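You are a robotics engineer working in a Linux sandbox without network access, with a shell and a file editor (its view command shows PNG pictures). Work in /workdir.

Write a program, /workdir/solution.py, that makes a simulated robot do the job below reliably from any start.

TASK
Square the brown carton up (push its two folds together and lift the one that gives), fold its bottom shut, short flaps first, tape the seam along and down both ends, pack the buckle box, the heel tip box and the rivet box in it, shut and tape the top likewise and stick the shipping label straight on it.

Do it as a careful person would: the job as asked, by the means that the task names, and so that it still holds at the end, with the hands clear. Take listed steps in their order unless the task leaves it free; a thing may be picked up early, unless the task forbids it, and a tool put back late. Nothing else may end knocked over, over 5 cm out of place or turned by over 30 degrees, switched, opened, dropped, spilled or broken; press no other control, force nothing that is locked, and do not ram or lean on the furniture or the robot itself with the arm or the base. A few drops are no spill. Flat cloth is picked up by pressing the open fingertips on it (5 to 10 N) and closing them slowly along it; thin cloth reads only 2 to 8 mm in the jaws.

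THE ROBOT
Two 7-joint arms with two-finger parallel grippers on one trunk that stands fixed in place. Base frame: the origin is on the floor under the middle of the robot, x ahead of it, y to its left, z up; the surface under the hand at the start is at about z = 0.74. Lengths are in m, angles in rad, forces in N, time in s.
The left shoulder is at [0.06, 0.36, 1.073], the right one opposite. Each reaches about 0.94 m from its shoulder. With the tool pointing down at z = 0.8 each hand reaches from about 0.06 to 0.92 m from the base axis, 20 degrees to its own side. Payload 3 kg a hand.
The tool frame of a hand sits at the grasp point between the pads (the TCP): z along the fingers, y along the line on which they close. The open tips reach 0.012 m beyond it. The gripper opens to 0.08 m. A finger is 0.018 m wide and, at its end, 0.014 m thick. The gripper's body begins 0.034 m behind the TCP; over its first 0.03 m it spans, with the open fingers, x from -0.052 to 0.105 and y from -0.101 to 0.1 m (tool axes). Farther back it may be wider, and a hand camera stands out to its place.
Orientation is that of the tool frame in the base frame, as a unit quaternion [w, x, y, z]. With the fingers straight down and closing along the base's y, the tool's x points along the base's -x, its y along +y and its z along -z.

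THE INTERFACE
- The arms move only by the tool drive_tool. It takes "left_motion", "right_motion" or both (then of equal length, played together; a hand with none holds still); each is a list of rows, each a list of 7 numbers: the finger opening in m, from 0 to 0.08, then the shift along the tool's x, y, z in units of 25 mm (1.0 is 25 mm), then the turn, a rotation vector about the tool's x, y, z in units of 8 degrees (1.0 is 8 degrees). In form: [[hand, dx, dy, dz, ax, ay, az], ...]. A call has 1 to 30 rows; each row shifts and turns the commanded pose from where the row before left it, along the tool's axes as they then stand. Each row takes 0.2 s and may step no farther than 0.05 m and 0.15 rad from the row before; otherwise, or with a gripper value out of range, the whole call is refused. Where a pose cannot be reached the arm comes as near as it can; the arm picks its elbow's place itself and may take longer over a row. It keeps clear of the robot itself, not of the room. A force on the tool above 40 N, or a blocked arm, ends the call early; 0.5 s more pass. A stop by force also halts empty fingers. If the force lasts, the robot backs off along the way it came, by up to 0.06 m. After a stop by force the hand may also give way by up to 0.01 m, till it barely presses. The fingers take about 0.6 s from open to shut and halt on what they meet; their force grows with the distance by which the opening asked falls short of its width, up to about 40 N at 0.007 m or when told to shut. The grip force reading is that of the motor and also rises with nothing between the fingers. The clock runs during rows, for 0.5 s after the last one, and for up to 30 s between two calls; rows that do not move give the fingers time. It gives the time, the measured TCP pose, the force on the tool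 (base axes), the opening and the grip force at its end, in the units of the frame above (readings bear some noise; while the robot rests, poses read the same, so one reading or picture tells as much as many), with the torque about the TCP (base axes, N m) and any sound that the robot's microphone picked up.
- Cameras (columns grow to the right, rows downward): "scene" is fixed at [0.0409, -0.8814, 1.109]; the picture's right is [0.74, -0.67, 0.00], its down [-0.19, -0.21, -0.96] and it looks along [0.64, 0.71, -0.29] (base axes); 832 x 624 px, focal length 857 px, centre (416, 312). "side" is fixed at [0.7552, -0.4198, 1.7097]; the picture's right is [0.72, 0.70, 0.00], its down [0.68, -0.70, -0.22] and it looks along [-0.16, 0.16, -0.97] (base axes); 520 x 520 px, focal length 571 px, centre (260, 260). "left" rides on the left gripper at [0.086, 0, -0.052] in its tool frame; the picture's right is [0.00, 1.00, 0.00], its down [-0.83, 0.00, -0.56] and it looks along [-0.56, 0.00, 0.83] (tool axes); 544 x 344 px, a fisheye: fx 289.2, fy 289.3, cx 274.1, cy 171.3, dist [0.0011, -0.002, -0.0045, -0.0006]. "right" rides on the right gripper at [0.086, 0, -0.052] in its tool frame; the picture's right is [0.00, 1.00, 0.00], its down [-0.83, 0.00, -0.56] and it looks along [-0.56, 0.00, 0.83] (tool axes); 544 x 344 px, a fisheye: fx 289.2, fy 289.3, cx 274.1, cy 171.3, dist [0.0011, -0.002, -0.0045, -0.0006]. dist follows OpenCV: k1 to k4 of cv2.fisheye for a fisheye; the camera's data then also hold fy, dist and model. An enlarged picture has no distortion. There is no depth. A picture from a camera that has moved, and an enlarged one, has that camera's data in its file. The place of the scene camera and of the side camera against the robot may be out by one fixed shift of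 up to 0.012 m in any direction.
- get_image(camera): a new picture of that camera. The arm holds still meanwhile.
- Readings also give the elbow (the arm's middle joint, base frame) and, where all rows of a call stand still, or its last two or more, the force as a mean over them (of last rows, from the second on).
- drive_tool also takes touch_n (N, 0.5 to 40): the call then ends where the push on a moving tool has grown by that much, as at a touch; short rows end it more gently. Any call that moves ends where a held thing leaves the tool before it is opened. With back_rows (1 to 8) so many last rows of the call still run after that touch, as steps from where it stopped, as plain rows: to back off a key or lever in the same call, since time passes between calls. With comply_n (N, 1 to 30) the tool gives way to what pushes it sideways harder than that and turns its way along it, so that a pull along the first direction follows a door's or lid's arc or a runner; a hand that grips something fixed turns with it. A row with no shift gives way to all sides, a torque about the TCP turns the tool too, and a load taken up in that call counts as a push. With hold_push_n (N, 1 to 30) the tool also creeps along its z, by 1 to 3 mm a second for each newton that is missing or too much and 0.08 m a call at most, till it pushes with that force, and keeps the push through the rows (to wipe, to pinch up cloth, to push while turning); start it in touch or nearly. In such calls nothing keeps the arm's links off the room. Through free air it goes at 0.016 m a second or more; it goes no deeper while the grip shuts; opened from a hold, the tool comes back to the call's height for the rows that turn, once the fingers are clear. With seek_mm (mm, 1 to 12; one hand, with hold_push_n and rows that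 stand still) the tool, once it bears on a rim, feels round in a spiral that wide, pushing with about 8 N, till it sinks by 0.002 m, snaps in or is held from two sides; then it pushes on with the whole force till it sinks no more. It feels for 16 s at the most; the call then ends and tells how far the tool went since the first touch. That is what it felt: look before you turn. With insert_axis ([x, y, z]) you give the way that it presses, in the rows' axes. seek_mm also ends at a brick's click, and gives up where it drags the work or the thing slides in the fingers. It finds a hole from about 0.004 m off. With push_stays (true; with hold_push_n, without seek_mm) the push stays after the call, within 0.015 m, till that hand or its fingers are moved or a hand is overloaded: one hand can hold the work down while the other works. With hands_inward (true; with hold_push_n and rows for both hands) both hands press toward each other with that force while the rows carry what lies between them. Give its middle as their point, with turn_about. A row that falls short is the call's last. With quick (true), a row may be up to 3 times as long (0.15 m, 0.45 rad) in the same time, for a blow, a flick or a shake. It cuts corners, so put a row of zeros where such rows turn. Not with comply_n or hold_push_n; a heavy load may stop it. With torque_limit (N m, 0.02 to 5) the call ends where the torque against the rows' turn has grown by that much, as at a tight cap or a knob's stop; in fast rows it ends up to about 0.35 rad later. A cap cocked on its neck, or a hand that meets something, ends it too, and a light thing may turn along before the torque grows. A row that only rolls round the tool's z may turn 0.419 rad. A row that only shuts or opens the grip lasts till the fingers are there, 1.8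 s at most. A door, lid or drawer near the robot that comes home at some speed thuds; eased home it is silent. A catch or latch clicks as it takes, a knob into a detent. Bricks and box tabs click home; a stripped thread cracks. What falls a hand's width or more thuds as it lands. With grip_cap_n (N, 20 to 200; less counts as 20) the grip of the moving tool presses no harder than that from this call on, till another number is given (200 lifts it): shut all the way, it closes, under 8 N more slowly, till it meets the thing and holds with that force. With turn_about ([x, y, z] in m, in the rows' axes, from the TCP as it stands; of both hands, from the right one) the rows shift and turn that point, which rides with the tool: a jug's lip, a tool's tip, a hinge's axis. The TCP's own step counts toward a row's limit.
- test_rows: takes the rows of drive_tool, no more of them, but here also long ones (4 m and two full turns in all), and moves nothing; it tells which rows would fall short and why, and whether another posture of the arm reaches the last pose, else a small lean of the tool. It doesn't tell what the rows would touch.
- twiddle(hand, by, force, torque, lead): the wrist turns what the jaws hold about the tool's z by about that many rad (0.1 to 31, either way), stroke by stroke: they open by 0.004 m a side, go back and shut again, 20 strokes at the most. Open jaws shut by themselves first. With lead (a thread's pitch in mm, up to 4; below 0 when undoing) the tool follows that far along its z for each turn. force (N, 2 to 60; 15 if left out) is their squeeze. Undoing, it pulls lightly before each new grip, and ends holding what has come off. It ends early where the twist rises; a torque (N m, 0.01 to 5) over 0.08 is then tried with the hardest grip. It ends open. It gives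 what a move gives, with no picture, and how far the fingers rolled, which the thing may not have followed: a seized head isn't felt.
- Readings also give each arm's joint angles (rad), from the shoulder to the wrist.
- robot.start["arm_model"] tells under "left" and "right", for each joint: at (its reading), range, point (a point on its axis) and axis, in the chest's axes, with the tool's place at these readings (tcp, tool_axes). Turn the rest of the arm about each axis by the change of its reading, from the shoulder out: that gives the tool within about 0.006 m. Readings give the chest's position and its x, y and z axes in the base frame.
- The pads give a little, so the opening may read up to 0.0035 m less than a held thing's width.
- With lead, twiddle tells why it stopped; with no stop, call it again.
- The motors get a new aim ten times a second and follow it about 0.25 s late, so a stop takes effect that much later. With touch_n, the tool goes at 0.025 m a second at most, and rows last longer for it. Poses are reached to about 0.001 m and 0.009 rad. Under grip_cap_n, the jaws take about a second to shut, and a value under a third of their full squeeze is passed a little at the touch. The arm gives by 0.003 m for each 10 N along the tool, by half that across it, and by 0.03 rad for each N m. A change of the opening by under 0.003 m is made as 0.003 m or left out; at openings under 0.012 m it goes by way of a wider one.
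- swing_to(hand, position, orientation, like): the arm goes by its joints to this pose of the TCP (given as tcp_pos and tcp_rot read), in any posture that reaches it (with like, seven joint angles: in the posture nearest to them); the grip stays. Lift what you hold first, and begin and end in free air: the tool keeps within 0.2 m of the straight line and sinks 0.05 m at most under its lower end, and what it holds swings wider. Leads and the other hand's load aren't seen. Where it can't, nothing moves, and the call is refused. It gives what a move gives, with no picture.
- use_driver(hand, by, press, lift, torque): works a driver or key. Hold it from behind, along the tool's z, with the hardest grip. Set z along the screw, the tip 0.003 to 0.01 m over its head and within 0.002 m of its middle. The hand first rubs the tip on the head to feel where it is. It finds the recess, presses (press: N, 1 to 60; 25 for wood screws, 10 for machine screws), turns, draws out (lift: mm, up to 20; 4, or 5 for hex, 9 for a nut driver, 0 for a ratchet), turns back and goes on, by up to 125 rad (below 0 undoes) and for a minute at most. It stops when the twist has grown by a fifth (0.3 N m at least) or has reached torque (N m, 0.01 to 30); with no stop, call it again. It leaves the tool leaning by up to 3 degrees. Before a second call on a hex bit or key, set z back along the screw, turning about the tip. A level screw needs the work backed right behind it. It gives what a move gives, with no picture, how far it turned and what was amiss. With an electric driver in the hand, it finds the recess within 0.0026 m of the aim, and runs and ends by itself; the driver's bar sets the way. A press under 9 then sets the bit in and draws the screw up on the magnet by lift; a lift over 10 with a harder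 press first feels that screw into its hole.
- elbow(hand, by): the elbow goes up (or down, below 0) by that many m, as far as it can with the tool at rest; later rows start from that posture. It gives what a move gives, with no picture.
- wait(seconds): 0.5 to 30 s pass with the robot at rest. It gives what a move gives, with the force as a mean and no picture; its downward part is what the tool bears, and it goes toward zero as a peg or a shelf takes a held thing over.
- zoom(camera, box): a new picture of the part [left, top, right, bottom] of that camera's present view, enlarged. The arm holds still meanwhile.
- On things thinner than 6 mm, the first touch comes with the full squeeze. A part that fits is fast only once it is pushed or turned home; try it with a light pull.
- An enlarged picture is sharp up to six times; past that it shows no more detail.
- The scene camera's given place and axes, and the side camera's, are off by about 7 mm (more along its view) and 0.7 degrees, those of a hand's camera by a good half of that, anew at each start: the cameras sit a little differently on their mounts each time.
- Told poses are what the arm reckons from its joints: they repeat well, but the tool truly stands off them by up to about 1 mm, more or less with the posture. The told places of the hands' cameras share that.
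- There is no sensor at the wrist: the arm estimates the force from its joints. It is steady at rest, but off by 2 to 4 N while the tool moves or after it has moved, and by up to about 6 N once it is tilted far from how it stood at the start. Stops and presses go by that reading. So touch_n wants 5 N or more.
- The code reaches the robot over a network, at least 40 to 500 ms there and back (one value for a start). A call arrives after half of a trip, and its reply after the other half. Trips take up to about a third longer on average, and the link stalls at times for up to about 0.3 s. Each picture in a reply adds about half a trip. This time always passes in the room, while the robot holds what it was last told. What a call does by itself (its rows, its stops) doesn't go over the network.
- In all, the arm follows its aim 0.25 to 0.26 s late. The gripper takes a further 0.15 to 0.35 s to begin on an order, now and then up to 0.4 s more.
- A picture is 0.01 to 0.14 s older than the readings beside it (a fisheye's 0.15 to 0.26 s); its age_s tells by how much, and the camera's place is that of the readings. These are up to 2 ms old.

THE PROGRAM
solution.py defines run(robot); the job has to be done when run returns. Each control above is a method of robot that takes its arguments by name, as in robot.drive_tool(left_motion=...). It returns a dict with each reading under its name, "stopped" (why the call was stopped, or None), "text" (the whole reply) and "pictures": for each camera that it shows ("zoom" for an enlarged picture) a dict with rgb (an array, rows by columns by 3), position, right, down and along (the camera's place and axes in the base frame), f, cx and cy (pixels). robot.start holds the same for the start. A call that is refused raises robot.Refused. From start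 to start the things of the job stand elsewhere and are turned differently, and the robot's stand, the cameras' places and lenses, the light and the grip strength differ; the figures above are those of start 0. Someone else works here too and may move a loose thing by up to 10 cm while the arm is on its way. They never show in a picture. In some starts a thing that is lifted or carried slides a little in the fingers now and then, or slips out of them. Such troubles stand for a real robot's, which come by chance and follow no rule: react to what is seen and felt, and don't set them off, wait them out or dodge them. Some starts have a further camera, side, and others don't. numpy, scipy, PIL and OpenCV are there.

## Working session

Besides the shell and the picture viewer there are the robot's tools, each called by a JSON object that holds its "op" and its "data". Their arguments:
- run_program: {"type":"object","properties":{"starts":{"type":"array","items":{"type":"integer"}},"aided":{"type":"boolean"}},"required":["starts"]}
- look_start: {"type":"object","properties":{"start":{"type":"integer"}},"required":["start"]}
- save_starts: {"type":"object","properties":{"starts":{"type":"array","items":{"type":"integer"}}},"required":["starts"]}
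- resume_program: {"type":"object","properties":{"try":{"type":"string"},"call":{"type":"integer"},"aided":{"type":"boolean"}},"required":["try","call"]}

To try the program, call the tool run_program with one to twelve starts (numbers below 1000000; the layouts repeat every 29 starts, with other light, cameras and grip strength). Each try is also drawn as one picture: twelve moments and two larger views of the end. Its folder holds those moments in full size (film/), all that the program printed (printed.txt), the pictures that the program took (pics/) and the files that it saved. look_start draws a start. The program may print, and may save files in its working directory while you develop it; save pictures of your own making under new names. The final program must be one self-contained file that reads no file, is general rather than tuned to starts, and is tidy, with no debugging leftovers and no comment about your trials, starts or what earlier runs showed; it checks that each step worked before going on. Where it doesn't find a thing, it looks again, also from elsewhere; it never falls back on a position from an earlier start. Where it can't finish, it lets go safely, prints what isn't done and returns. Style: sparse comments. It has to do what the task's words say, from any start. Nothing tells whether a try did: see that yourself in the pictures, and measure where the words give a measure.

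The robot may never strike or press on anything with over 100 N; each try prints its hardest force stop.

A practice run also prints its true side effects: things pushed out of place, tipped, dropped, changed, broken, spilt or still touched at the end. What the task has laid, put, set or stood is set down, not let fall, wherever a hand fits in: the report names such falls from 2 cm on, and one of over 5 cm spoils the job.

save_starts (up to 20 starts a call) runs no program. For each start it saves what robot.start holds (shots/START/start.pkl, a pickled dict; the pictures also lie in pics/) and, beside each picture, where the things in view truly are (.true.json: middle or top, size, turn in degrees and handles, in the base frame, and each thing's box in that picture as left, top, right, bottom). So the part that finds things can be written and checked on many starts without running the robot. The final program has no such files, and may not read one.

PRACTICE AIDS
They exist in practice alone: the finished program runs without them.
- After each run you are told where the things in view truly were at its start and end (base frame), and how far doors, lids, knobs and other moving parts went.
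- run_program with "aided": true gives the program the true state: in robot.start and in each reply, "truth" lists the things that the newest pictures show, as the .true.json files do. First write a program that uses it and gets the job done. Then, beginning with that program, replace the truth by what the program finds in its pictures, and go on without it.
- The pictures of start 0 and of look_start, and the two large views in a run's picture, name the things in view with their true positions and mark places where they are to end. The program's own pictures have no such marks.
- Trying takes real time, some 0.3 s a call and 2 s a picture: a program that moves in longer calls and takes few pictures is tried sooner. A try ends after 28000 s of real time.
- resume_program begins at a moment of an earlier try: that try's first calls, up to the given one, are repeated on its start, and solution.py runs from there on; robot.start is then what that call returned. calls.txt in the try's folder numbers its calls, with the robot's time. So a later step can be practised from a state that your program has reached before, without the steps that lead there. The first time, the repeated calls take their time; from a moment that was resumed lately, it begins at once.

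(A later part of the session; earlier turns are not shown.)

```bash
cd /workdir; cat src/g_shut.py; cat src/h_pack.py
```

```text
    # ---- folding

    def fit_carton(self, views):
        """Fits the standing carton, first as it should be, then anywhere near and with its flaps at other stages."""
        shape = standing(self.level, self.lower)
        fits = [fit(views, shape, brown, vec(*self.place, 90, *self.flaps * 2), CARTON_SPREAD, WIDE)]
        for flaps in (self.flaps, (0, 0), (0, 65), (40, 85), (90, 90)):
            if max(f.match for f in fits) > 0.75:
                break
            guess = search(views, shape, brown, vec(*self.place, 90, *flaps * 2), 0.14, np.arange(-45, 135, 10), 0.02)
            fits.append(fit(views, shape, brown, guess, CARTON_SPREAD, WIDE))
        return max(fits, key=lambda f: f.match)

    def find_carton(self, hands=SIDE):
        for azimuth, distance in ((70, 0.36), (35, 0.42), (100, 0.4)):
            self.views = self.look_from_sides(at(self.place, self.level + 0.02), azimuth, distance, hands=hands)
            found = self.fit_carton(self.views)
            if found.match > 0.6:
                self.place = found.values[:3]
                return Carton(found.values, self.level)
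        raise Trouble('the carton was not found')

    def turn_carton(self, box, goal):
        """Slides the carton to a place and turns it on the way, by one of its long flaps."""
        arms = self.arms
        out, angle = -box.across, box.long_flaps[0]
        hold = Pose(box.hinge('long', out) + Z * 0.053 - out * 0.03 * sin(angle), tool(-Z, -box.along),
                    0.03 + 0.05 * abs(sin(angle)))
        arms.move(left=self.parked('left'), right=hold._replace(p=hold.p + Z * 0.09))
        arms.one('right', hold._replace(step=0.02))
        if arms.pinch('right', 200) < 0.001:
            raise Trouble('the flap was missed')
        start = at(box.middle, box.yaw)
        between = np.linspace(start, goal, 3 + int(abs(goal[2] - box.yaw) / 12))[1:-1]
        way = [start, *(cleared(self.fixtures, place, (LONG, SHORT), 0.02) for place in between), goal]
        arms.one('right', *(carried(hold, box.middle, at(place, self.level + 0.002), rot(Z, place[2] - box.yaw), 0.007)
                            for place in way))
        arms.one('right', Pose(w=0.03))
        self.place = goal

    def fold_short_flaps(self, box):
        """Both hands fold the short flaps well past level, so that they spring back less."""
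        arms = self.arms
        outs = {hand: box.along * side for hand, side in SIDE.items()}

        def way(hand, angles):
            return [on_short_flap(box, outs[hand], angle) for angle in angles]

        def near(hand):
            pose = on_short_flap(box, outs[hand], 0, 0.04)
            return [pose._replace(p=pose.p + Z * 0.08), on_short_flap(box, outs[hand], 0, 0.015)]

        arms.both(near)
        arms.both(lambda hand: way(hand, steps(-10, 115, 4.3)))
        self.flaps = (0, 65)
        arms.wait(8)
        arms.both(lambda hand: way(hand, steps(115, 50, 6)))
        arms.both(lambda hand: arms.shifted(hand, Z * 0.08 + outs[hand] * 0.1))

    def fold_long_flaps(self, box):
        """The right hand keeps the short flaps down till the left has the first long flap over them."""
        arms = self.arms
        along, across = box.along, box.across
        hinge = box.hinge('long', across)
        hold = Pose(hinge + Z * 0.055 - along * 0.097, tool(along, Z), 0.03)
        press = Pose(box.point(0, -0.04, HINGE['short'] + 0.011), tool(-Z, -across), 0.08)

        def rolled(angle):
            return carried(hold, hinge, hinge, rot(along, angle), 0.004)

        arms.move(left=[hold._replace(p=hold.p - along * 0.04 + across * 0.05 + Z * 0.12), Pose(hold.p - along * 0.04)],
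                  right=press._replace(p=press.p + Z * 0.13))
        arms.one('right', Pose(press.p + Z * 0.045), press._replace(step=0.006))
        arms.one('left', hold._replace(step=0.01))
        if arms.pinch('left', 40) < 0.001:
            raise Trouble('the flap was missed')
        arms.one('left', rolled(40))
        arms.one('right', Pose(press.p + Z * 0.04, step=0.01), Pose(press.p + Z * 0.13))
        arms.one('left', rolled(68))
        near = on_long_flap(box, -across, 0, 0.04)
        arms.one('right', near._replace(p=near.p + Z * 0.08), on_long_flap(box, -across, 0, 0.015),
                 *(on_long_flap(box, -across, angle) for angle in steps(-10, 90, 3)))
        self.flaps = (40, 85)
        arms.wait(3)
        arms.one('right', *(on_long_flap(box, -across, angle) for angle in steps(90, 40, 5)))
        arms.one('right', arms.shifted('right', Z * 0.1 - across * 0.15))
        arms.one('left', rolled(40), Pose(w=0.025), Pose(), Pose())
        arms.one('left', arms.shifted('left', flap_axes(across, 40)[0] * 0.04 - along * 0.01, step=0.01))
        arms.one('left', arms.shifted('left', Z * 0.1))

    def fold_flaps(self):
        """Does whatever the carton still needs till its long flaps lean over the short ones."""
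        for _ in range(10):
            box = self.find_carton()
            if min(box.long_flaps) > 28:
                return box
            if min(box.short_flaps) > 45:
                step, goal = self.fold_long_flaps, self.taping_spot()
                ready = span(self.place, goal) < 0.008 and abs(box.yaw - goal[2]) < 3
            else:
                step, goal = self.fold_short_flaps, self.spot(0.09, 0.125) + 90 * Z
                ready = span(self.place, goal) < 0.1 and abs(box.yaw - goal[2]) < 8
            if ready:
                self.attempt(step, box)
            else:
                self.attempt(self.turn_carton, box, goal)
        raise Trouble('the flaps would not fold')

    # ---- taping

    def hold_shut(self, box):
        arms = self.arms
        first = on_both_long_flaps(box, 30)
        arms.move(left=first._replace(p=first.p + Z * 0.05), right=self.parked('right'))
        arms.one('left', first._replace(p=first.p + Z * 0.02), *(on_both_long_flaps(box, a) for a in steps(30, 90, 5)),
                 on_both_long_flaps(box, 90, 0.006)._replace(step=0.003))
        arms.bear(12, left=-Z)

    def tape_once(self, box):
        self.hold_shut(box)
        self.take_gun()
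        self.arms.bear(16, left=-Z)
        Taping(self.arms, box).run()
        self.flaps = (90, 90)
        self.put_gun(self.lifted_from['tape gun'], 0.2)

    def is_taped(self, box):
        """Whether tape, told from the card beside it by its tint, runs along the seam and down both ends."""
        near, far = (box.point(end * (LONG + BOARD), 0, TOP) for end in (-1, 1))
        views = self.look(left=view_of('left', near, 0.34, box.yaw - 58, 48),
                          right=view_of('right', far, 0.36, box.yaw + 120, 48))
        line = (-0.003, 0, 0.003)

        def taped(view, point, run):
            def tint(aside):
                patch = [point + box.across * (aside + u) + run * v for u in line for v in line]
                return vec(view.mean(view.warm, patch), view.mean(view.sunny, patch))
            return min(np.abs(tint(0.011 * side) - tint(0.045 * side)).sum() for side in (-1, 1)) > 0.04

        seam = [any(taped(view, box.point(u, 0, TOP), box.along) for view in views)
                for u in np.linspace(-0.09, 0.09, 10)]
        tabs = [np.mean([taped(view, end - Z * down, Z) for down in (0.014, 0.022, 0.03, 0.038)]) > 0.7
                for view, end in zip(views, (near, far))]
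        return all(seam + tabs)

    def tape_shut(self):
        for done in range(7):
            box = self.fold_flaps()
            if min(box.long_flaps) > 72 and self.is_taped(box):
                return
            if done < 6 and not self.attempt(self.tape_once, box):
                self.return_gun()
        raise Trouble('the tape would not stick')

    # ---- packing

    def release_pose(self, hand, offset):
        """As low in the carton as the hand goes between the flaps, leaning toward the shoulder where reach asks it."""
        box = Carton(vec(*self.place, 90, 0, 0, 0, 0), self.level)
        above = first_reached(hand, [Pose(box.point(offset, 0, HINGE['long'] + FLAP + 0.061 + 0.075 * sin(lean)),
                                          rot(box.across, lean * SIDE[hand]) @ tool(-Z, box.across))
                                     for lean in range(0, 31, 3)])
        return above._replace(p=above.p - Z * 0.09)

    def is_over_carton(self, hand, box):
        view = self.view(hand, [block(Z * box.size[2] / 2, box.size / 2 + 0.008)])
        expected = vec(*self.place, 90, 0, 0, 0, 0)
        found = fit([view], standing(self.level, self.lower), brown, expected, CARTON_SPREAD, WIDE)
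        return found.match > 0.72 and span(found.values, self.place) < 0.008

    def put_in(self, name, offset):
        arms = self.arms
        hand, idle = ('left', 'right') if self.place[1] > -0.25 else ('right', 'left')
        aside = self.parked(idle, 0.4 if idle == 'right' else 0.7)
        self.rise(1.0)
        arms.one(idle, aside)
        box, _ = self.pick(hand, self.tray, [Box(name, side, hand, self.tray, self.feeder) for side in (False, True)])
        arms.one(hand, Pose(at(arms.aim[hand].p, 0.99), step=0.03))
        for looks in range(3):
            low = self.release_pose(hand, offset)
            arms.one(hand, low._replace(p=low.p + Z * 0.1, step=0.03), Pose())
            if looks == 2 or self.is_over_carton(hand, box):
                break
            arms.one(hand, self.parked(hand, 0.4))
            self.find_carton([idle])
            arms.one(idle, aside)
        arms.one(hand, low._replace(step=0.015))
        arms.one(hand, Pose(w=arms.width(hand) + 0.008))
        arms.one(hand, Pose(low.p + Z * 0.1))

    def filled(self):
        """The share of the carton's floor that is covered by boxes."""
        box = self.find_carton()
        self.arms.one('left', self.parked('left'))
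        view, = self.look(right=view_of('right', box.point(), 0.3, box.yaw - 90, 85))
        floor = [box.point(u, v, -0.01) for u in np.linspace(-0.1, 0.1, 60) for v in np.linspace(-0.07, 0.07, 40)]
        return view.mean(goods(view), floor)

    def pack(self):
        share = self.filled()
        for name, offset in zip(BOXES, (0.0, 0.056, -0.056)):
            enough = share + 0.035
            for _ in range(4):
                self.attempt(self.put_in, name, offset)
                share = self.filled()
                if share > enough:
                    break
            else:
                raise Trouble(f'the {name} could not be packed')

    # ---- labelling

    def find_label(self):
        shape = slab(LABEL, LABEL_LEVEL)
        near = self.feeder - heading(self.feeder[2]) * 0.038
        self.rise(0.98, 'left')
        for azimuth, distance in ((0, 0.22), (-25, 0.26), (25, 0.26)):
            views = self.look(left=view_of('left', at(near, LABEL_LEVEL), distance, near[2] + azimuth, 50))
            found = locate(views, shape, paper, near, 0.04, near[2] + np.arange(-15, 16, 5), 0.005)
            if found.match > 0.5:
                return found.values
        return None

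    def take_label(self, place):
        arms, ahead = self.arms, heading(place[2])
        tip = at(place, LABEL_LEVEL) - ahead * (LABEL[0] / 2 - 0.01)
        arms.one('left', label_grip(tip - ahead * 0.04 + Z * 0.1, ahead, 40, 0.03),
                 label_grip(tip - ahead * 0.04, ahead, 40), label_grip(tip, ahead, 40, step=0.008))
        arms.pinch('left', 20)
        arms.one('left', label_grip(tip - ahead * 0.01 + Z * 0.02, ahead, 40, step=0.005),
                 label_grip(tip - ahead * 0.05 + Z * 0.15, ahead, 40, step=0.015))

    def lay_label(self, box):
        """Lowers the label on a long flap, free end first. The upper finger pins it before the lower one leaves."""
        arms, along, across = self.arms, box.along, box.across
        middle = box.point(0, 0.039, TOP)
        end, free = middle + along * LABEL[0] / 2, LABEL[0] - 0.011
        above = first_reached('left', [Pose(middle + Z * 0.04, rot(along, -lean) @ tool(-Z, across))
                                       for lean in range(0, 25, 4)])
        lean = rotvec(above.R @ tool(-Z, across).T)

        def held(angle, up=0.0, step=0.004):
            tip = end + free * (Z * sin(angle) - along * cos(angle)) + Z * up
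            return label_grip(tip, along, np.interp(angle, (10, 46), (52, 40)), step=step)

        def straddling(f):
            R, opening = turned(lean * f) @ label_grip(end, along, 52 + 38 * f).R, 0.012 + 0.04 * f
            return Pose(end - along * free + Z * 0.013 + R @ vec(0, opening / 2, -TIP), R, opening, 0.006)

        arms.one('left', held(46, 0.06, 0.025), held(46, 0.006, 0.01), held(46, -0.001, 0.002),
                 *map(held, steps(46, 10, 3)))
        arms.one('left', Pose(w=0.012))
        arms.one('left', *map(straddling, np.linspace(0, 1, 8)))
        arms.one('left', arms.shifted('left', Z * -0.012, step=0.004))
        arms.bear(9, left=-Z)
        arms.one('left', Pose(w=0.075), Pose(), arms.shifted('left', Z * 0.03, step=0.006))
        for opening in (0.025, 0.06):
            arms.one('left', above._replace(w=opening), *STILL, Pose(middle + Z * 0.0125, step=0.006))
            arms.bear(9, left=-Z)
            arms.one('left', above._replace(step=0.01))

    def stick_label(self):
        self.arms.one('right', self.parked('right'))
        for _ in range(4):
            place = self.find_label()
            if place is None:
                break
            self.attempt(self.move_label, place)
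            box = self.find_carton()
            found = locate(self.views, slab(LABEL, box.point(up=TOP)[2]), bare,
                           box.point(0, 0.039), 0.04, box.yaw + np.arange(-20, 21, 5), 0.005)
            if found.match > 0.6:
                if abs(found.values[2] - box.yaw) > 6:
                    raise Trouble('the label sits askew')
                return
        raise Trouble('the label is neither on the carton nor in its feeder')

    def move_label(self, place):
        self.take_label(place)
        self.lay_label(self.find_carton(['right']))

    # ---- going through it

    def stages(self):
        return [('finding the things', self.survey),
                ('squaring the carton up', self.square_up),
                ('standing it bottom up', self.stand_up),
                ('folding the bottom', self.fold_flaps),
                ('taping the bottom', self.tape_shut),
                ('turning it over', self.turn_over),
                ('packing', self.pack),
                ('folding the top', self.fold_flaps),
                ('taping the top', self.tape_shut),
                ('labelling', self.stick_label),
                ('putting the tape gun back', self.return_gun)]


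def run(robot):
    job = Job(robot)
    stages = job.stages()
    try:
        while stages:
            stages[0][1]()
            stages.pop(0)
    except (Trouble, robot.Refused) as trouble:
        print(f'Stopped: {trouble}. Not done:', ', '.join(name for name, _ in stages))
        for ending in (job.let_go, job.return_gun):
            with suppress(Trouble, robot.Refused):
                ending()
```

```bash
cd /workdir; cat src/a_core.py; cat src/d_poses.py
```

```text
"""Sets up a flat carton, tapes its bottom, packs three boxes, tapes its top and labels it."""
from collections import namedtuple
from contextlib import suppress

import cv2
import numpy as np
from scipy.optimize import least_squares
from scipy.spatial.transform import Rotation

X, Y, Z = np.eye(3)
DOWN = np.diag([-1.0, 1.0, -1.0])
TABLE = 0.74
SHOULDER = {'left': np.array([0.06, 0.36, 1.073]), 'right': np.array([0.06, -0.36, 1.073])}
SIDE = {'left': 1, 'right': -1}
USUAL = {'left': [0.6, 0.0, 0.1, 1.9, 0.0, 1.2, -0.1], 'right': [-0.1, 0.0, -0.1, 2.2, 0.0, 1.0, 0.1]}
LENS = np.array([0.086, 0.0, -0.052])
LENS_TILT = 34.0
TIP = 0.012
REACH = 0.7


class Trouble(Exception):
    """A step did not come out as it should."""


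class Short(Trouble):
    """An arm has not reached its pose."""


class Slipped(Trouble):
    """A held thing has left the fingers."""


# ---------------------------------------------------------------- geometry

def vec(*a):
    return np.array(a, float)


def unit(v):
    return np.asarray(v, float) / np.linalg.norm(v)


def sin(deg):
    return np.sin(np.radians(deg))


def cos(deg):
    return np.cos(np.radians(deg))


def wrap(deg, period=360):
    return (deg + period / 2) % period - period / 2


def bearing(v):
    return np.degrees(np.arctan2(v[1], v[0]))


def heading(deg):
    return vec(cos(deg), sin(deg), 0)


def at(p, z):
    return vec(p[0], p[1], z)


def span(a, b):
    return np.linalg.norm(np.subtract(a[:2], b[:2]))


def rot(axis, deg):
    return Rotation.from_rotvec(unit(axis) * np.radians(deg)).as_matrix()


def rotvec(R):
    return Rotation.from_matrix(R).as_rotvec()


def angle_between(a, b):
    return np.linalg.norm(rotvec(a.T @ b))


def turned(v):
    return Rotation.from_rotvec(v).as_matrix()


def tool(fingers, camera):
    """Tool axes with the fingers along one direction and the camera toward another."""
    z = unit(fingers)
    x = unit(camera - z * (camera @ z))
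    return np.column_stack([x, np.cross(z, x), z])


def steps(a, b, size):
    return np.linspace(a, b, int(np.ceil(abs(b - a) / size)) + 1)[1:]


def lean_and_roll(hand, p, R):
    """Splits tool axes into a lean from the vertical and a roll within the wrist's range."""
    axis = np.cross(-Z, R[:, 2])
    size = np.linalg.norm(axis)
    lean = axis * np.arctan2(size, -R[2, 2]) / size if size > 1e-9 else np.zeros(3)
    roll = bearing((turned(-lean) @ R @ DOWN)[:, 0])
    middle = bearing(p - SHOULDER[hand]) - 45 * SIDE[hand]
    return lean, middle + wrap(roll - middle)


# ---------------------------------------------------------------- arms

Pose = namedtuple('Pose', 'p R w step about', defaults=(None, None, None, 0.048, np.zeros(3)))
Pose.__doc__ = 'A way point: place, axes, opening, length of a row, and the point of the tool that moves straight.'
STILL = [Pose()] * 3


def stretch(hand, pose):
    """How far the arm is stretched in a pose, as the wrist's distance from the shoulder."""
    z = pose.R[:, 2]
    arm = pose.p - 0.207 * z - SHOULDER[hand]
    return np.hypot(arm @ z, np.linalg.norm(np.cross(arm, z)) - 0.088)


def first_reached(hand, poses):
    return next((pose for pose in poses if stretch(hand, pose) < REACH), poses[-1])


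class Arms:
    """Plays way points on the two arms and keeps their latest readings."""

    def __init__(self, robot):
        self.robot = robot
        self.reply = robot.start
        self.aim = {h: Pose(*self.pose(h), min(self.width(h), 0.08)) for h in SIDE}

    def pose(self, hand):
        w, x, y, z = self.reply[hand + '_tcp_rot']
        return np.array(self.reply[hand + '_tcp_pos']), Rotation.from_quat([x, y, z, w]).as_matrix()

    def width(self, hand):
        return self.reply[hand + '_width']

    def force(self, hand):
        return np.array(self.reply[hand + '_contact_force'])

    def torque(self, hand):
        return np.array(self.reply[hand + '_ft_torque'])

    def holds(self, hand):
        return self.aim[hand].w == 0 and self.width(hand) > 0.0015

    def heard(self, sound):
        return any(line.startswith('heard') and sound in line for line in self.reply['text'].splitlines())

    def wait(self, seconds):
        self.reply = self.robot.wait(seconds=seconds)

    @staticmethod
    def leg(hand, a, b):
        """The way from pose a to pose b as a function of its fraction, and the rows that it takes."""
        lean_a, roll_a = lean_and_roll(hand, a.p, a.R)
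        lean_b, roll_b = lean_and_roll(hand, b.p, b.R)
        if abs(wrap(roll_b - roll_a)) < 30:
            roll_b = roll_a + wrap(roll_b - roll_a)

        def way(f):
            R = turned(lean_a + (lean_b - lean_a) * f) @ rot(Z, roll_a + (roll_b - roll_a) * f) @ DOWN
            return Pose((a.p + a.R @ b.about) * (1 - f) + (b.p + b.R @ b.about) * f - R @ b.about, R, b.w)

        pairs = [(way(f), way(f + 0.01)) for f in (0, 0.25, 0.5, 0.75, 0.99)]
        rows = max(max(np.linalg.norm(q.p - p.p) / b.step, angle_between(p.R, q.R) / 0.14) for p, q in pairs)
        return way, max(1, int(np.ceil(rows * 100 - 1e-6)))

    def move(self, left=(), right=(), **options):
        """Takes each hand through its way points, leg by leg together. Returns why it stopped, if it did."""
        plans = {h: [way] if isinstance(way, Pose) else list(way) for h, way in zip(SIDE, (left, right)) if len(way)}
        rows = {h: [self.aim[h]] for h in plans}
        for k in range(max(map(len, plans.values()))):
            legs = {}
            for h, plan in plans.items():
                last = rows[h][-1]
                goal = plan[k] if k < len(plan) else Pose()
                legs[h] = self.leg(h, last, Pose(*(a if b is None else b for a, b in zip(last, goal))))
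            count = max(n for _, n in legs.values())
            for h, (way, _) in legs.items():
                rows[h] += [way((i + 1) / count) for i in range(count)]
        for first in range(0, len(rows[h]) - 1, 30):
            stopped = self.play({h: poses[first:first + 31] for h, poses in rows.items()}, options)
            if stopped:
                return stopped
        return None

    def play(self, rows, options):
        motion = {}
        for h, poses in rows.items():
            motion[h + '_motion'] = [
                [float(b.w), *(a.R.T @ (b.p - a.p) / 0.025).tolist(), *(rotvec(a.R.T @ b.R) / np.radians(8)).tolist()]
                for a, b in zip(poses, poses[1:])]
        try:
            self.reply = self.robot.drive_tool(**motion, **options)
        except self.robot.Refused as refusal:
            raise Trouble(f'a move was refused ({refusal})') from None
        stopped = self.reply['stopped']
        self.aim.update({h: poses[-1] for h, poses in rows.items()})
        if stopped:
            self.realign(SIDE, 0, 0)
            if 'left the tool' in stopped:
                raise Slipped('a held thing slipped out')
            if 'touch_n' not in options:
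                raise Trouble('an arm was blocked')
        elif self.realign(rows, 0.022, 0.12):
            raise Short('an arm fell short')
        return stopped

    def realign(self, hands, distance, angle):
        """Rows are relative, so a hand that is too far off its aim takes its measured pose for it. Tells if any did."""
        off = [h for h in hands
               if np.linalg.norm(self.lag(h)) >= distance or angle_between(self.pose(h)[1], self.aim[h].R) >= angle]
        self.aim.update({h: Pose(*self.pose(h), self.aim[h].w) for h in off})
        return bool(off)

    def one(self, hand, *way, **options):
        return self.move(**{hand: way}, **options)

    def both(self, way_of, **options):
        return self.move(**{hand: way_of(hand) for hand in SIDE}, **options)

    def shifted(self, hand, by, **more):
        return Pose(self.aim[hand].p + by, **more)

    def lag(self, hand):
        return self.aim[hand].p - self.pose(hand)[0]

    def bear(self, force, **ways):
        """Pushes each hand on along its way, by two centimetres at the most, till it bears with a force."""
        gone = 0
        while (missing := force + np.mean([self.force(hand) @ way for hand, way in ways.items()])) > 1.5:
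            if gone > 0.02:
                raise Trouble('the carton is not where it was seen')
            by = np.clip(0.0005 * missing, 0.0012, 0.004)
            self.move(**{hand: self.shifted(hand, way * by) for hand, way in ways.items()})
            gone += by

    def raise_elbow(self, hand):
        """Brings an elbow that has drifted sideways back up, so that each step begins from a like posture."""
        p, R = self.pose(hand)
        plane = np.cross(p - 0.207 * R[:, 2] - SHOULDER[hand], self.reply[hand + '_elbow'] - SHOULDER[hand])
        if abs(unit(plane)[2]) > 0.3:
            with suppress(self.robot.Refused):
                self.reply = self.robot.elbow(hand=hand, by=0.3)
        self.realign([hand], 0.0025, 0.02)

    def is_wound_up(self, hand):
        ends = np.transpose(self.robot.start['arm_model'][hand]['range'])
        return np.abs(ends - self.reply[hand + '_joint angles']).min() < 0.4

    def swing(self, hand, pose):
        """Takes an arm by its joints to a pose, in its usual posture."""
        x, y, z, w = Rotation.from_matrix(pose.R).as_quat().tolist()
        with suppress(self.robot.Refused):
            self.reply = self.robot.swing_to(hand=hand, position=pose.p.tolist(), orientation=[w, x, y, z],
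                                             like=USUAL[hand])
            self.realign([hand], 0, 0)

    def pinch(self, hand, force):
        """Shuts the fingers and returns how wide the thing between them is."""
        self.one(hand, Pose(w=0.0), grip_cap_n=force)
        self.one(hand, Pose())
        return self.width(hand)


def view_pose(lens, azimuth, pitch):
    """Tool pose that puts the hand's camera at a place, looking along an azimuth and pitched below level."""
    R = rot(Z, azimuth) @ rot(Y, pitch - 90 + LENS_TILT) @ DOWN
    return Pose(lens - R @ LENS, R)


def view_of(hand, target, distance, azimuth, pitch):
    """A pose for looking at a target, drawn toward the shoulder where the arm would not reach."""
    lens = target - distance * (heading(azimuth) * cos(pitch) - Z * sin(pitch))
    while True:
        sight = target - lens
        pose = view_pose(lens, bearing(sight), bearing((span(target, lens), -sight[2])))
        if stretch(hand, pose) < REACH:
            return pose
        lens = lens + unit(SHOULDER[hand] - lens) * 0.01


def kept_aside(hand, pose, y):
    """The pose shifted, if need be, so that the hand and wrist stay on their own side of a line."""
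    corners = np.array([[0, 0.105, -0.035], [0, 0.105, -0.11], [0.06, 0.06, -0.22]])
    points = pose.p + np.vstack([corners * (a, b, 1) for a in (-1, 1) for b in (-1, 1)]) @ pose.R.T
    return pose._replace(p=pose.p + Y * SIDE[hand] * max(0, 0.035 - np.min((points[:, 1] - y) * SIDE[hand])))


# ---------------------------------------------------------------- hand poses at the carton

class Carton:
    """Where the standing carton is: its middle, the directions along and across it, and its flaps' angles."""

    def __init__(self, values, level):
        self.middle = at(values, level)
        self.yaw = values[2]
        self.along, self.across = heading(self.yaw), heading(self.yaw + 90)
        self.long_flaps, self.short_flaps = values[4::2], values[5::2]

    def point(self, along=0.0, across=0.0, up=0.0):
        return self.middle + self.along * along + self.across * across + Z * up

    def hinge(self, kind, out):
        return self.middle + out * ((SHORT if kind == 'long' else LONG) + BOARD / 2) + Z * HINGE[kind]


def edge_on(point, out, lean, w, camera=1, step=0.048):
    """Both fingertips' edges at a point of a face that looks outward; the camera outward, or inward."""
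    R = tool(-Z * cos(lean) - out * sin(lean), out * camera)
    return Pose(point - R @ vec(-0.009 * camera, 0, TIP), R, w, step)


def flap_axes(out, angle):
    return Z * cos(angle) - out * sin(angle), out * cos(angle) + Z * sin(angle)


def on_short_flap(box, out, angle, gap=0.0):
    """Shut fingers bearing on the outer face of a short flap that is folded in by an angle."""
    flap, face = flap_axes(out, angle)
    lean = np.interp(angle, [100, 150], [45, 30])
    fingers = -Z * cos(lean) - out * sin(lean)
    R = tool(fingers, box.across)
    side = R[:, 1] * np.sign(R[:, 1] @ out)
    bulge = max(-(fingers * TIP + side * 0.014) @ face, -(fingers * TIP - side * 0.014) @ face,
                -(side * 0.026 - fingers * 0.022) @ face)
    radius = np.interp(angle, [60, 100], [0.055, 0.04])
    return Pose(box.hinge('short', out) + flap * radius + face * (0.002 + bulge + gap) + box.across * 0.025, R, 0.0)


def on_long_flap(box, out, angle, gap=0.0):
    flap, face = flap_axes(out, angle)
    pose = edge_on(box.hinge('long', out) + flap * 0.062 + face * (0.002 + gap), out, 45, 0.04)
    return pose._replace(p=pose.p + face * 0.018 * max(0, -pose.R[:, 0] @ face))


def on_both_long_flaps(box, angle, press=0.0):
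    """A left fingertip on each long flap, near the robot's end of the seam."""
    R = first_reached('left', [Pose(box.point(-0.06, 0, 0.15), tool(box.along * sin(lean) - Z * cos(lean), -box.along))
                               for lean in range(0, 25, 3)]).R
    tips = box.point(-0.06, 0, HINGE['long'] + 0.06 * cos(angle) + 0.002 - press)
    opening = np.clip(2 * (SHORT + BOARD / 2 - 0.06 * sin(angle)), 0, 0.08)
    return Pose(tips - R[:, 2] * TIP - Z * 0.009 * R[2, 0], R, opening)


def carried(hold, point, to, turn, step=0.03):
    """The pose that takes a point held from a pose to another place, turned."""
    return Pose(to + turn @ (hold.p - point), turn @ hold.R, None, step, hold.R.T @ (point - hold.p))


def on_long_wall(hand, point, yaw, roll, gap, step=0.048):
    """A level hand with both fingertips on a long wall, across from a point within the carton."""
    across = heading(yaw + 90)
    out = across * SIDE[hand]
    return Pose(point + out * (SHORT + BOARD + TIP + gap), rot(across, roll) @ tool(-out, Z), 0.04, step)


def within_reach(point, fingers, camera, w):
    """The right hand at a point, rolled within the wrist's range and leaning as far as its reach asks."""
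    outward = bearing(point - SHOULDER['right'])
    camera = heading(outward + 225 + np.clip(wrap(bearing(camera) - outward - 225), -158, 158))
    return first_reached('right', [Pose(point + Z * 0.012 * lean, tool(fingers + heading(outward) * lean, camera), w)
                                   for lean in np.arange(0, 0.6, 0.05)])


def label_grip(tip, ahead, pitch, w=None, step=0.048):
    R = tool(ahead * cos(pitch) - Z * sin(pitch), np.cross(Z, ahead))
    return Pose(tip - R[:, 2] * TIP, R, w, step)
```

```bash
cd /workdir; ls runs | tail -30; ls runs/080_start100 runs/080_start100/film
```

```text
076_start18
077_start30
077_start31
077_start33
077_start35
077_start37
077_start41
077_start44
077_start47
077_start49
077_start50
077_start52
077_start53
078_start35
079_start50
080_start100
080_start101
080_start102
080_start103
080_start104
080_start105
080_start106
080_start107
080_start108
080_start109
080_start110
080_start111
081_start104
081_start106
081_start109
runs/080_start100:
calls.txt
film
film.png
pics
printed.txt
solution.py

runs/080_start100/film:
00_0s.png
01_38s.png
02_67s.png
03_105s.png
04_150s.png
05_191s.png
06_278s.png
07_346s.png
08_478s.png
09_660s.png
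10_737s.png
11_844s.png
```

```bash
cd /workdir; cat tools/t.sh tools/s.sh tools/g.sh; cat dev/log.py; cat tools/rol.py tools/inhand.py
```

```text
#!/bin/bash
# t.sh run [from stage] : trace without the fits
R=$(ls -d /workdir/runs/$1* | head -1)
awk -v k="${2:-0}" '/^== /{on=($2>=k)} on' $R/trace.txt | grep -v "${X:-zzzz}" | sed 's/ drive//; s/(0\./(./g; s/ 0\./ ./g; s/-0\./-./g; s/-0\([ ,)]\)/0\1/g' | cut -c1-${W:-170}
#!/bin/bash
# s.sh run... : short summary of dev runs
cd /workdir/runs
for n in "$@"; do for d in ${n}_*; do
echo "$d: $(grep '^== ' $d/trace.txt | awk '{printf "%s@%s ", $2, $NF}')"
awk '/^[0-9]/{n=$1} /^PRINT|SHORT/{print "  " n ": " $0} /STOP|thud/{s=$0; sub(/.*(STOP|SOUND)/,"",s); printf " [%s %s:%s]", $1, $3, s} END{print ""}' $d/trace.txt | cut -c1-${W:-230}
done; done
#!/bin/bash
# g.sh run : the gun's recovery in short
X='rise:\|release:\|find_handle:\|fit f\|fit c\|fit p\|hold_shut\|pick:\|find:\|find_carton' W=400 /workdir/tools/t.sh $1 ${2:-4} | sed 's/ C(.*T:[^ ]*//; s/ L([^)]*) F([^)]*) w[0-9.]*//' | cut -c1-${W2:-120}
# ---- dev only
import pickle, sys, base64, traceback, time
np.set_printoptions(precision=4, suppress=True, linewidth=250)
TRACE = open('trace.txt', 'w', buffering=1)
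JOINTS = open('joints.txt', 'w', buffering=1)
LOG = []; THINGS = []
_print = print
def print(*a): _print(*a); TRACE.write('PRINT ' + ' '.join(map(str, a)) + '\n')
def _f(v, k=3): return '(' + ' '.join(f'{x:.{k}f}' for x in v) + ')'
def _state(T):
    s = ''
    c = T.get('brown carton')
    if c: s += f" C{_f(c['centre'])} y{c['yaw']:.0f} t{c['tilt']}"
    for n in ('right wall', 'left wall'):
        if 'brown carton ' + n in T: s += f" w{T['brown carton ' + n]['now']:.0f}"; break
    for e in ('bottom', 'top'):
        s += ' ' + e[0].upper() + ':' + ','.join(f"{T[k]['now']:.0f}" if k in T else '' for n in ('left', 'right', 'front', 'back') for k in [f'brown carton {n} {e} flap'])
    return s
class Spy:
    def __init__(s, robot, n): s.r = robot; s.n = n; s.start = dict(robot.start); s.truth = {}; s.Refused = robot.Refused; s.start.setdefault('arm_model', {h: {'range': [[-2.862, 2.862], [-1.728, 1.728], [-2.862, 2.862], [0.105, 3.037], [-2.862, 2.862], [-0.576, 3.124], [-3.648, 2.077]]} for h in SIDE})
    def __getattr__(s, name):
        def call(**k):
            fr = sys._getframe(1); names = []
            while fr and len(names) < 1:
                if fr.f_code.co_name not in ('play', 'move', 'one', 'both', 'wait', 'pinch', 'view', 'look', '<listcomp>', 'look_from_sides', '_view', '<lambda>', 'follow', '<dictcomp>', 'go'): names.append(f'{fr.f_code.co_name}:{fr.f_lineno}')
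                fr = fr.f_back
            r = getattr(s.r, name)(**k); s.n += 1
            T = s.truth = {t['name']: t for t in r.get('truth', [])}
            THINGS.append((s.n, names[0], {k: (t['centre'], t.get('yaw'), t.get('tilt')) for k, t in T.items() if not k.startswith('brown carton ')},
                           {h: (r[h + '_tcp_pos'], r[h + '_tcp_rot'], r[h + '_width']) for h in SIDE if h + '_tcp_pos' in r}))
            if name != 'get_image': pickle.dump(THINGS, open('things.pkl', 'wb'))
            line = f"{s.n} {r.get('clock', 0):.0f}s {names[0]} {name[:5]}"
            for h in SIDE:
                if h + '_tcp_pos' in r and (h + '_motion' in k or k.get('hand') == h or name == 'wait' or np.linalg.norm(r[h + '_contact_force']) > 5):
                    line += f" {h[0].upper()}{_f(r[h + '_tcp_pos'])} F{_f(r[h + '_contact_force'], 0)} w{r[h + '_width'] * 1000:.1f}" + (f" T{r['right_ft_torque'][1]:.2f} G{r['right_grasp_force']:.0f}" if h == 'right' and JOB.has_gun else '')
            if name != 'get_image': line += _state(T)
            if r.get("stopped"): line += " STOP " + r["stopped"].replace("stopped in row", "row").replace("the force on the tool passed its limit at", "").replace("(the readings are from after the stop)", "")[:70]
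            for t in r.get('text', '').split('\n'):
                if 'out of reach' in t or 'fell short' in t: line += '\n   SHORT ' + t[:6] + t[t.find(':'):][:150] + str([r.get(h + '_joint angles') for h in SIDE if h in t[:6]])
            if 'left_joint angles' in r: JOINTS.write(f"{s.n} {names[0]} " + ' '.join(_f(r[h + '_joint angles'], 2) for h in SIDE) + '\n')
            for t in r.get('text', '').split('\n'):
                if 'sound' in t or 'heard' in t or 'thud' in t: line += ' SOUND ' + t[:60]
            if name != "get_image": TRACE.write(line + "\n")
            if name == 'get_image':
                LOG.append(dict(n=s.n, hand=k['camera'], where=names[0], truth=T, mount=JOB.eyes[k['camera']].mount.copy(), cast=JOB.eyes[k['camera']].cast, w=JOB.arms.width(k['camera'])))
                pickle.dump(LOG, open('log.pkl', 'wb'))
            return r
        return call
def _watch(name):
    f = globals()[name]
    def g(*a, **k):
        r = f(*a, **k); c = sys._getframe(1).f_code.co_name
        if c not in ('calibrate',):
            if c == 'locate': c = sys._getframe(3).f_code.co_name
            TRACE.write(f'   {name} {c} {_f(r.values[:2], 4)} {_f(r.values[2:], 1)} m{r.match:.2f}' + (' ' + ' '.join(_f(e.mount * 1000, 1) for e in JOB.eyes.values()) if name == 'calibrate' else '') + '\n')
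        return r
    globals()[name] = g
_watch('fit'); _watch('calibrate')
for _n in ('is_taped', 'filled', 'posture'):
    def _w(f, n=_n):
        def g(*a, **k):
            r = f(*a, **k); TRACE.write(f'   {n} -> {r}\n'); return r
        return g
    setattr(Job, _n, _w(getattr(Job, _n)))
_locate = locate
def locate(*a, **k): return _locate(*a, **k)
def run(robot):
    global JOB
    first, n = 0, 0
    if RESUME: first, n, state, aim = pickle.loads(base64.b64decode(RESUME))
    spy = Spy(robot, n); JOB = job = Job(spy)
    if RESUME:
        for h, (m, c) in state.pop('eyes').items(): job.eyes[h].mount, job.eyes[h].cast = m, c
        if 'gun_home' in state: state['lifted_from'] = {'tape gun': state.pop('gun_home')}
        job.__dict__.update(state); job.arms.aim = {h: Pose(*a) for h, a in aim.items()}
    for k, stage in enumerate(job.stages()):
        stage = stage[-1] if isinstance(stage, tuple) else stage
        if k < first: continue
        state = {a: v for a, v in job.__dict__.items() if a not in ('robot', 'arms', 'eyes', 'views')}
        state['eyes'] = {h: (e.mount, e.cast) for h, e in job.eyes.items()}
        pickle.dump((k, spy.n, state, {h: tuple(a) for h, a in job.arms.aim.items()}), open(f'state_{k:02d}.pkl', 'wb'))
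        TRACE.write(f'== {k} {stage.__name__} after call {spy.n}\n')
        if k > LAST: break
        try: stage()
        except Exception as e:
            tb = traceback.extract_tb(e.__traceback__)
            msg = f'FAILED {k} {stage.__name__}: {e!r} at ' + ' '.join(f'{t.name}:{t.lineno}' for t in tb[1:])
            print(msg); break
    TRACE.write(f'== end after call {spy.n}\n')
# rol.py run_start first last : nominal roller and true gun centre against the carton's true middle (mm)
import sys,pickle,glob,numpy as np
from scipy.spatial.transform import Rotation as Ro
ROLLER,GRIP=np.array([0.1405,-0.0505,0]),np.array([-0.047,-0.0176,0]); DOWN=np.diag([-1.,1,-1])
for a in sys.argv[2:]:
    d='/workdir/runs/'+a; print('--',a); mid=None; rows=pickle.load(open(d+'/things.pkl','rb')); prev=None
    import re
    for i,(n,w,T,H) in enumerate(rows):
        if 'brown carton' in T:
            c,y,t=T['brown carton']; c=np.array(c); yaw=(y+90)%180-90; al=np.array([np.cos(np.radians(yaw)),np.sin(np.radians(yaw)),0]); ac=np.array([-al[1],al[0],0]); mid=c+ac*0.0768
        if not re.search(sys.argv[1],w) or 'right' not in H: continue
        if w.startswith('roll_onto') and rows[i+1][1].startswith('roll_onto'): continue
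        p,q,wd=H['right']; R=Ro.from_quat([*q[1:],q[0]]).as_matrix(); r=p+R@DOWN@(ROLLER-GRIP)-mid
        g=T.get('red tape gun'); s=''
        if g: v=DOWN@R.T@(np.subtract(g[0],p))*1000; s=f'gun({v[0]:.1f},{v[1]:.1f},{v[2]:.1f})'
        print(n,w[:16],f'roller({r@al*1000:.1f},{r@ac*1000:.1f},{r[2]*1000:.1f}) w{wd*1000:.1f}',s)
# inhand.py run name hand : pose of a thing in the tool frame while held
import sys,pickle,glob,numpy as np
from scipy.spatial.transform import Rotation as Ro
name,hand=sys.argv[2],sys.argv[3]
for d in sorted(glob.glob('/workdir/runs/'+sys.argv[1]+'*')):
    out=[];last=None
    for n,w,T,H in pickle.load(open(d+'/things.pkl','rb')):
        k=[k for k in T if name in k]
        if not k or hand not in H: continue
        c,y,t=T[k[0]]; p,q,wd=H[hand]; R=Ro.from_quat([*q[1:],q[0]]).as_matrix(); v=R.T@(np.subtract(c,p))*1000
        if np.linalg.norm(v)<90 and wd<0.056:
            if last is None or np.linalg.norm(v-last)>2.5: out.append(f"{n}{w[:4]}({v[0]:.0f},{v[1]:.0f},{v[2]:.0f})"); last=v
        else: last=None
    print(d.split('/')[-1],' '.join(out))
```

```bash
cd /workdir; ls runs/080_start106/pics | head -100 | tr '\n' ' '; echo; wc -l runs/080_start106/calls.txt; cat runs/080_start106/printed.txt; sed -n 1,5p runs/080_start106/calls.txt
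```

```text
000_left.json 000_left.png 000_right.json 000_right.png 000_scene.json 000_scene.png 000_side.json 000_side.png 002_left.json 002_left.png 003_right.json 003_right.png 006_left.json 006_left.png 007_right.json 007_right.png 010_left.json 010_left.png 011_right.json 011_right.png 020_left.json 020_left.png 021_right.json 021_right.png 023_left.json 023_left.png 024_right.json 024_right.png 030_left.json 030_left.png 031_right.json 031_right.png 036_left.json 036_left.png 037_right.json 037_right.png 055_left.json 055_left.png 056_right.json 056_right.png 062_left.json 062_left.png 063_right.json 063_right.png 072_left.json 072_left.png 073_right.json 073_right.png 087_left.json 087_left.png 088_right.json 088_right.png 091_left.json 091_left.png 093_right.json 093_right.png 102_left.json 102_left.png 103_right.json 103_right.png 114_left.json 114_left.png 115_right.json 115_right.png 136_left.json 136_left.png 137_right.json 137_right.png 139_left.json 139_left.png 140_right.json 140_right.png 145_right.json 145_right.png 147_right.json 147_right.png 210_left.json 210_left.png 211_right.json 211_right.png 213_left.json 213_left.png 214_right.json 214_right.png 216_left.json 216_left.png 217_right.json 217_right.png 225_left.json 225_left.png 226_right.json 226_right.png 237_left.json 237_left.png 238_right.json 238_right.png 240_left.json 240_left.png 241_right.json 241_right.png 
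658 runs/080_start106/calls.txt
Trying again: the tape did not take on the far end
Trying again: the tape did not take on the far end
Trying again: the tape did not take on the far end
Trying again: the tape did not take on the far end
Trying again: the tape did not take on the far end
Trying again: the tape did not take on the far end
Stopped: the tape would not stick. Not done: taping the top, labelling, putting the tape gun back
1 2.3 s drive_tool
2 2.8 s get_image
3 3.4 s get_image
4 5.8 s drive_tool
5 6.4 s get_image
```

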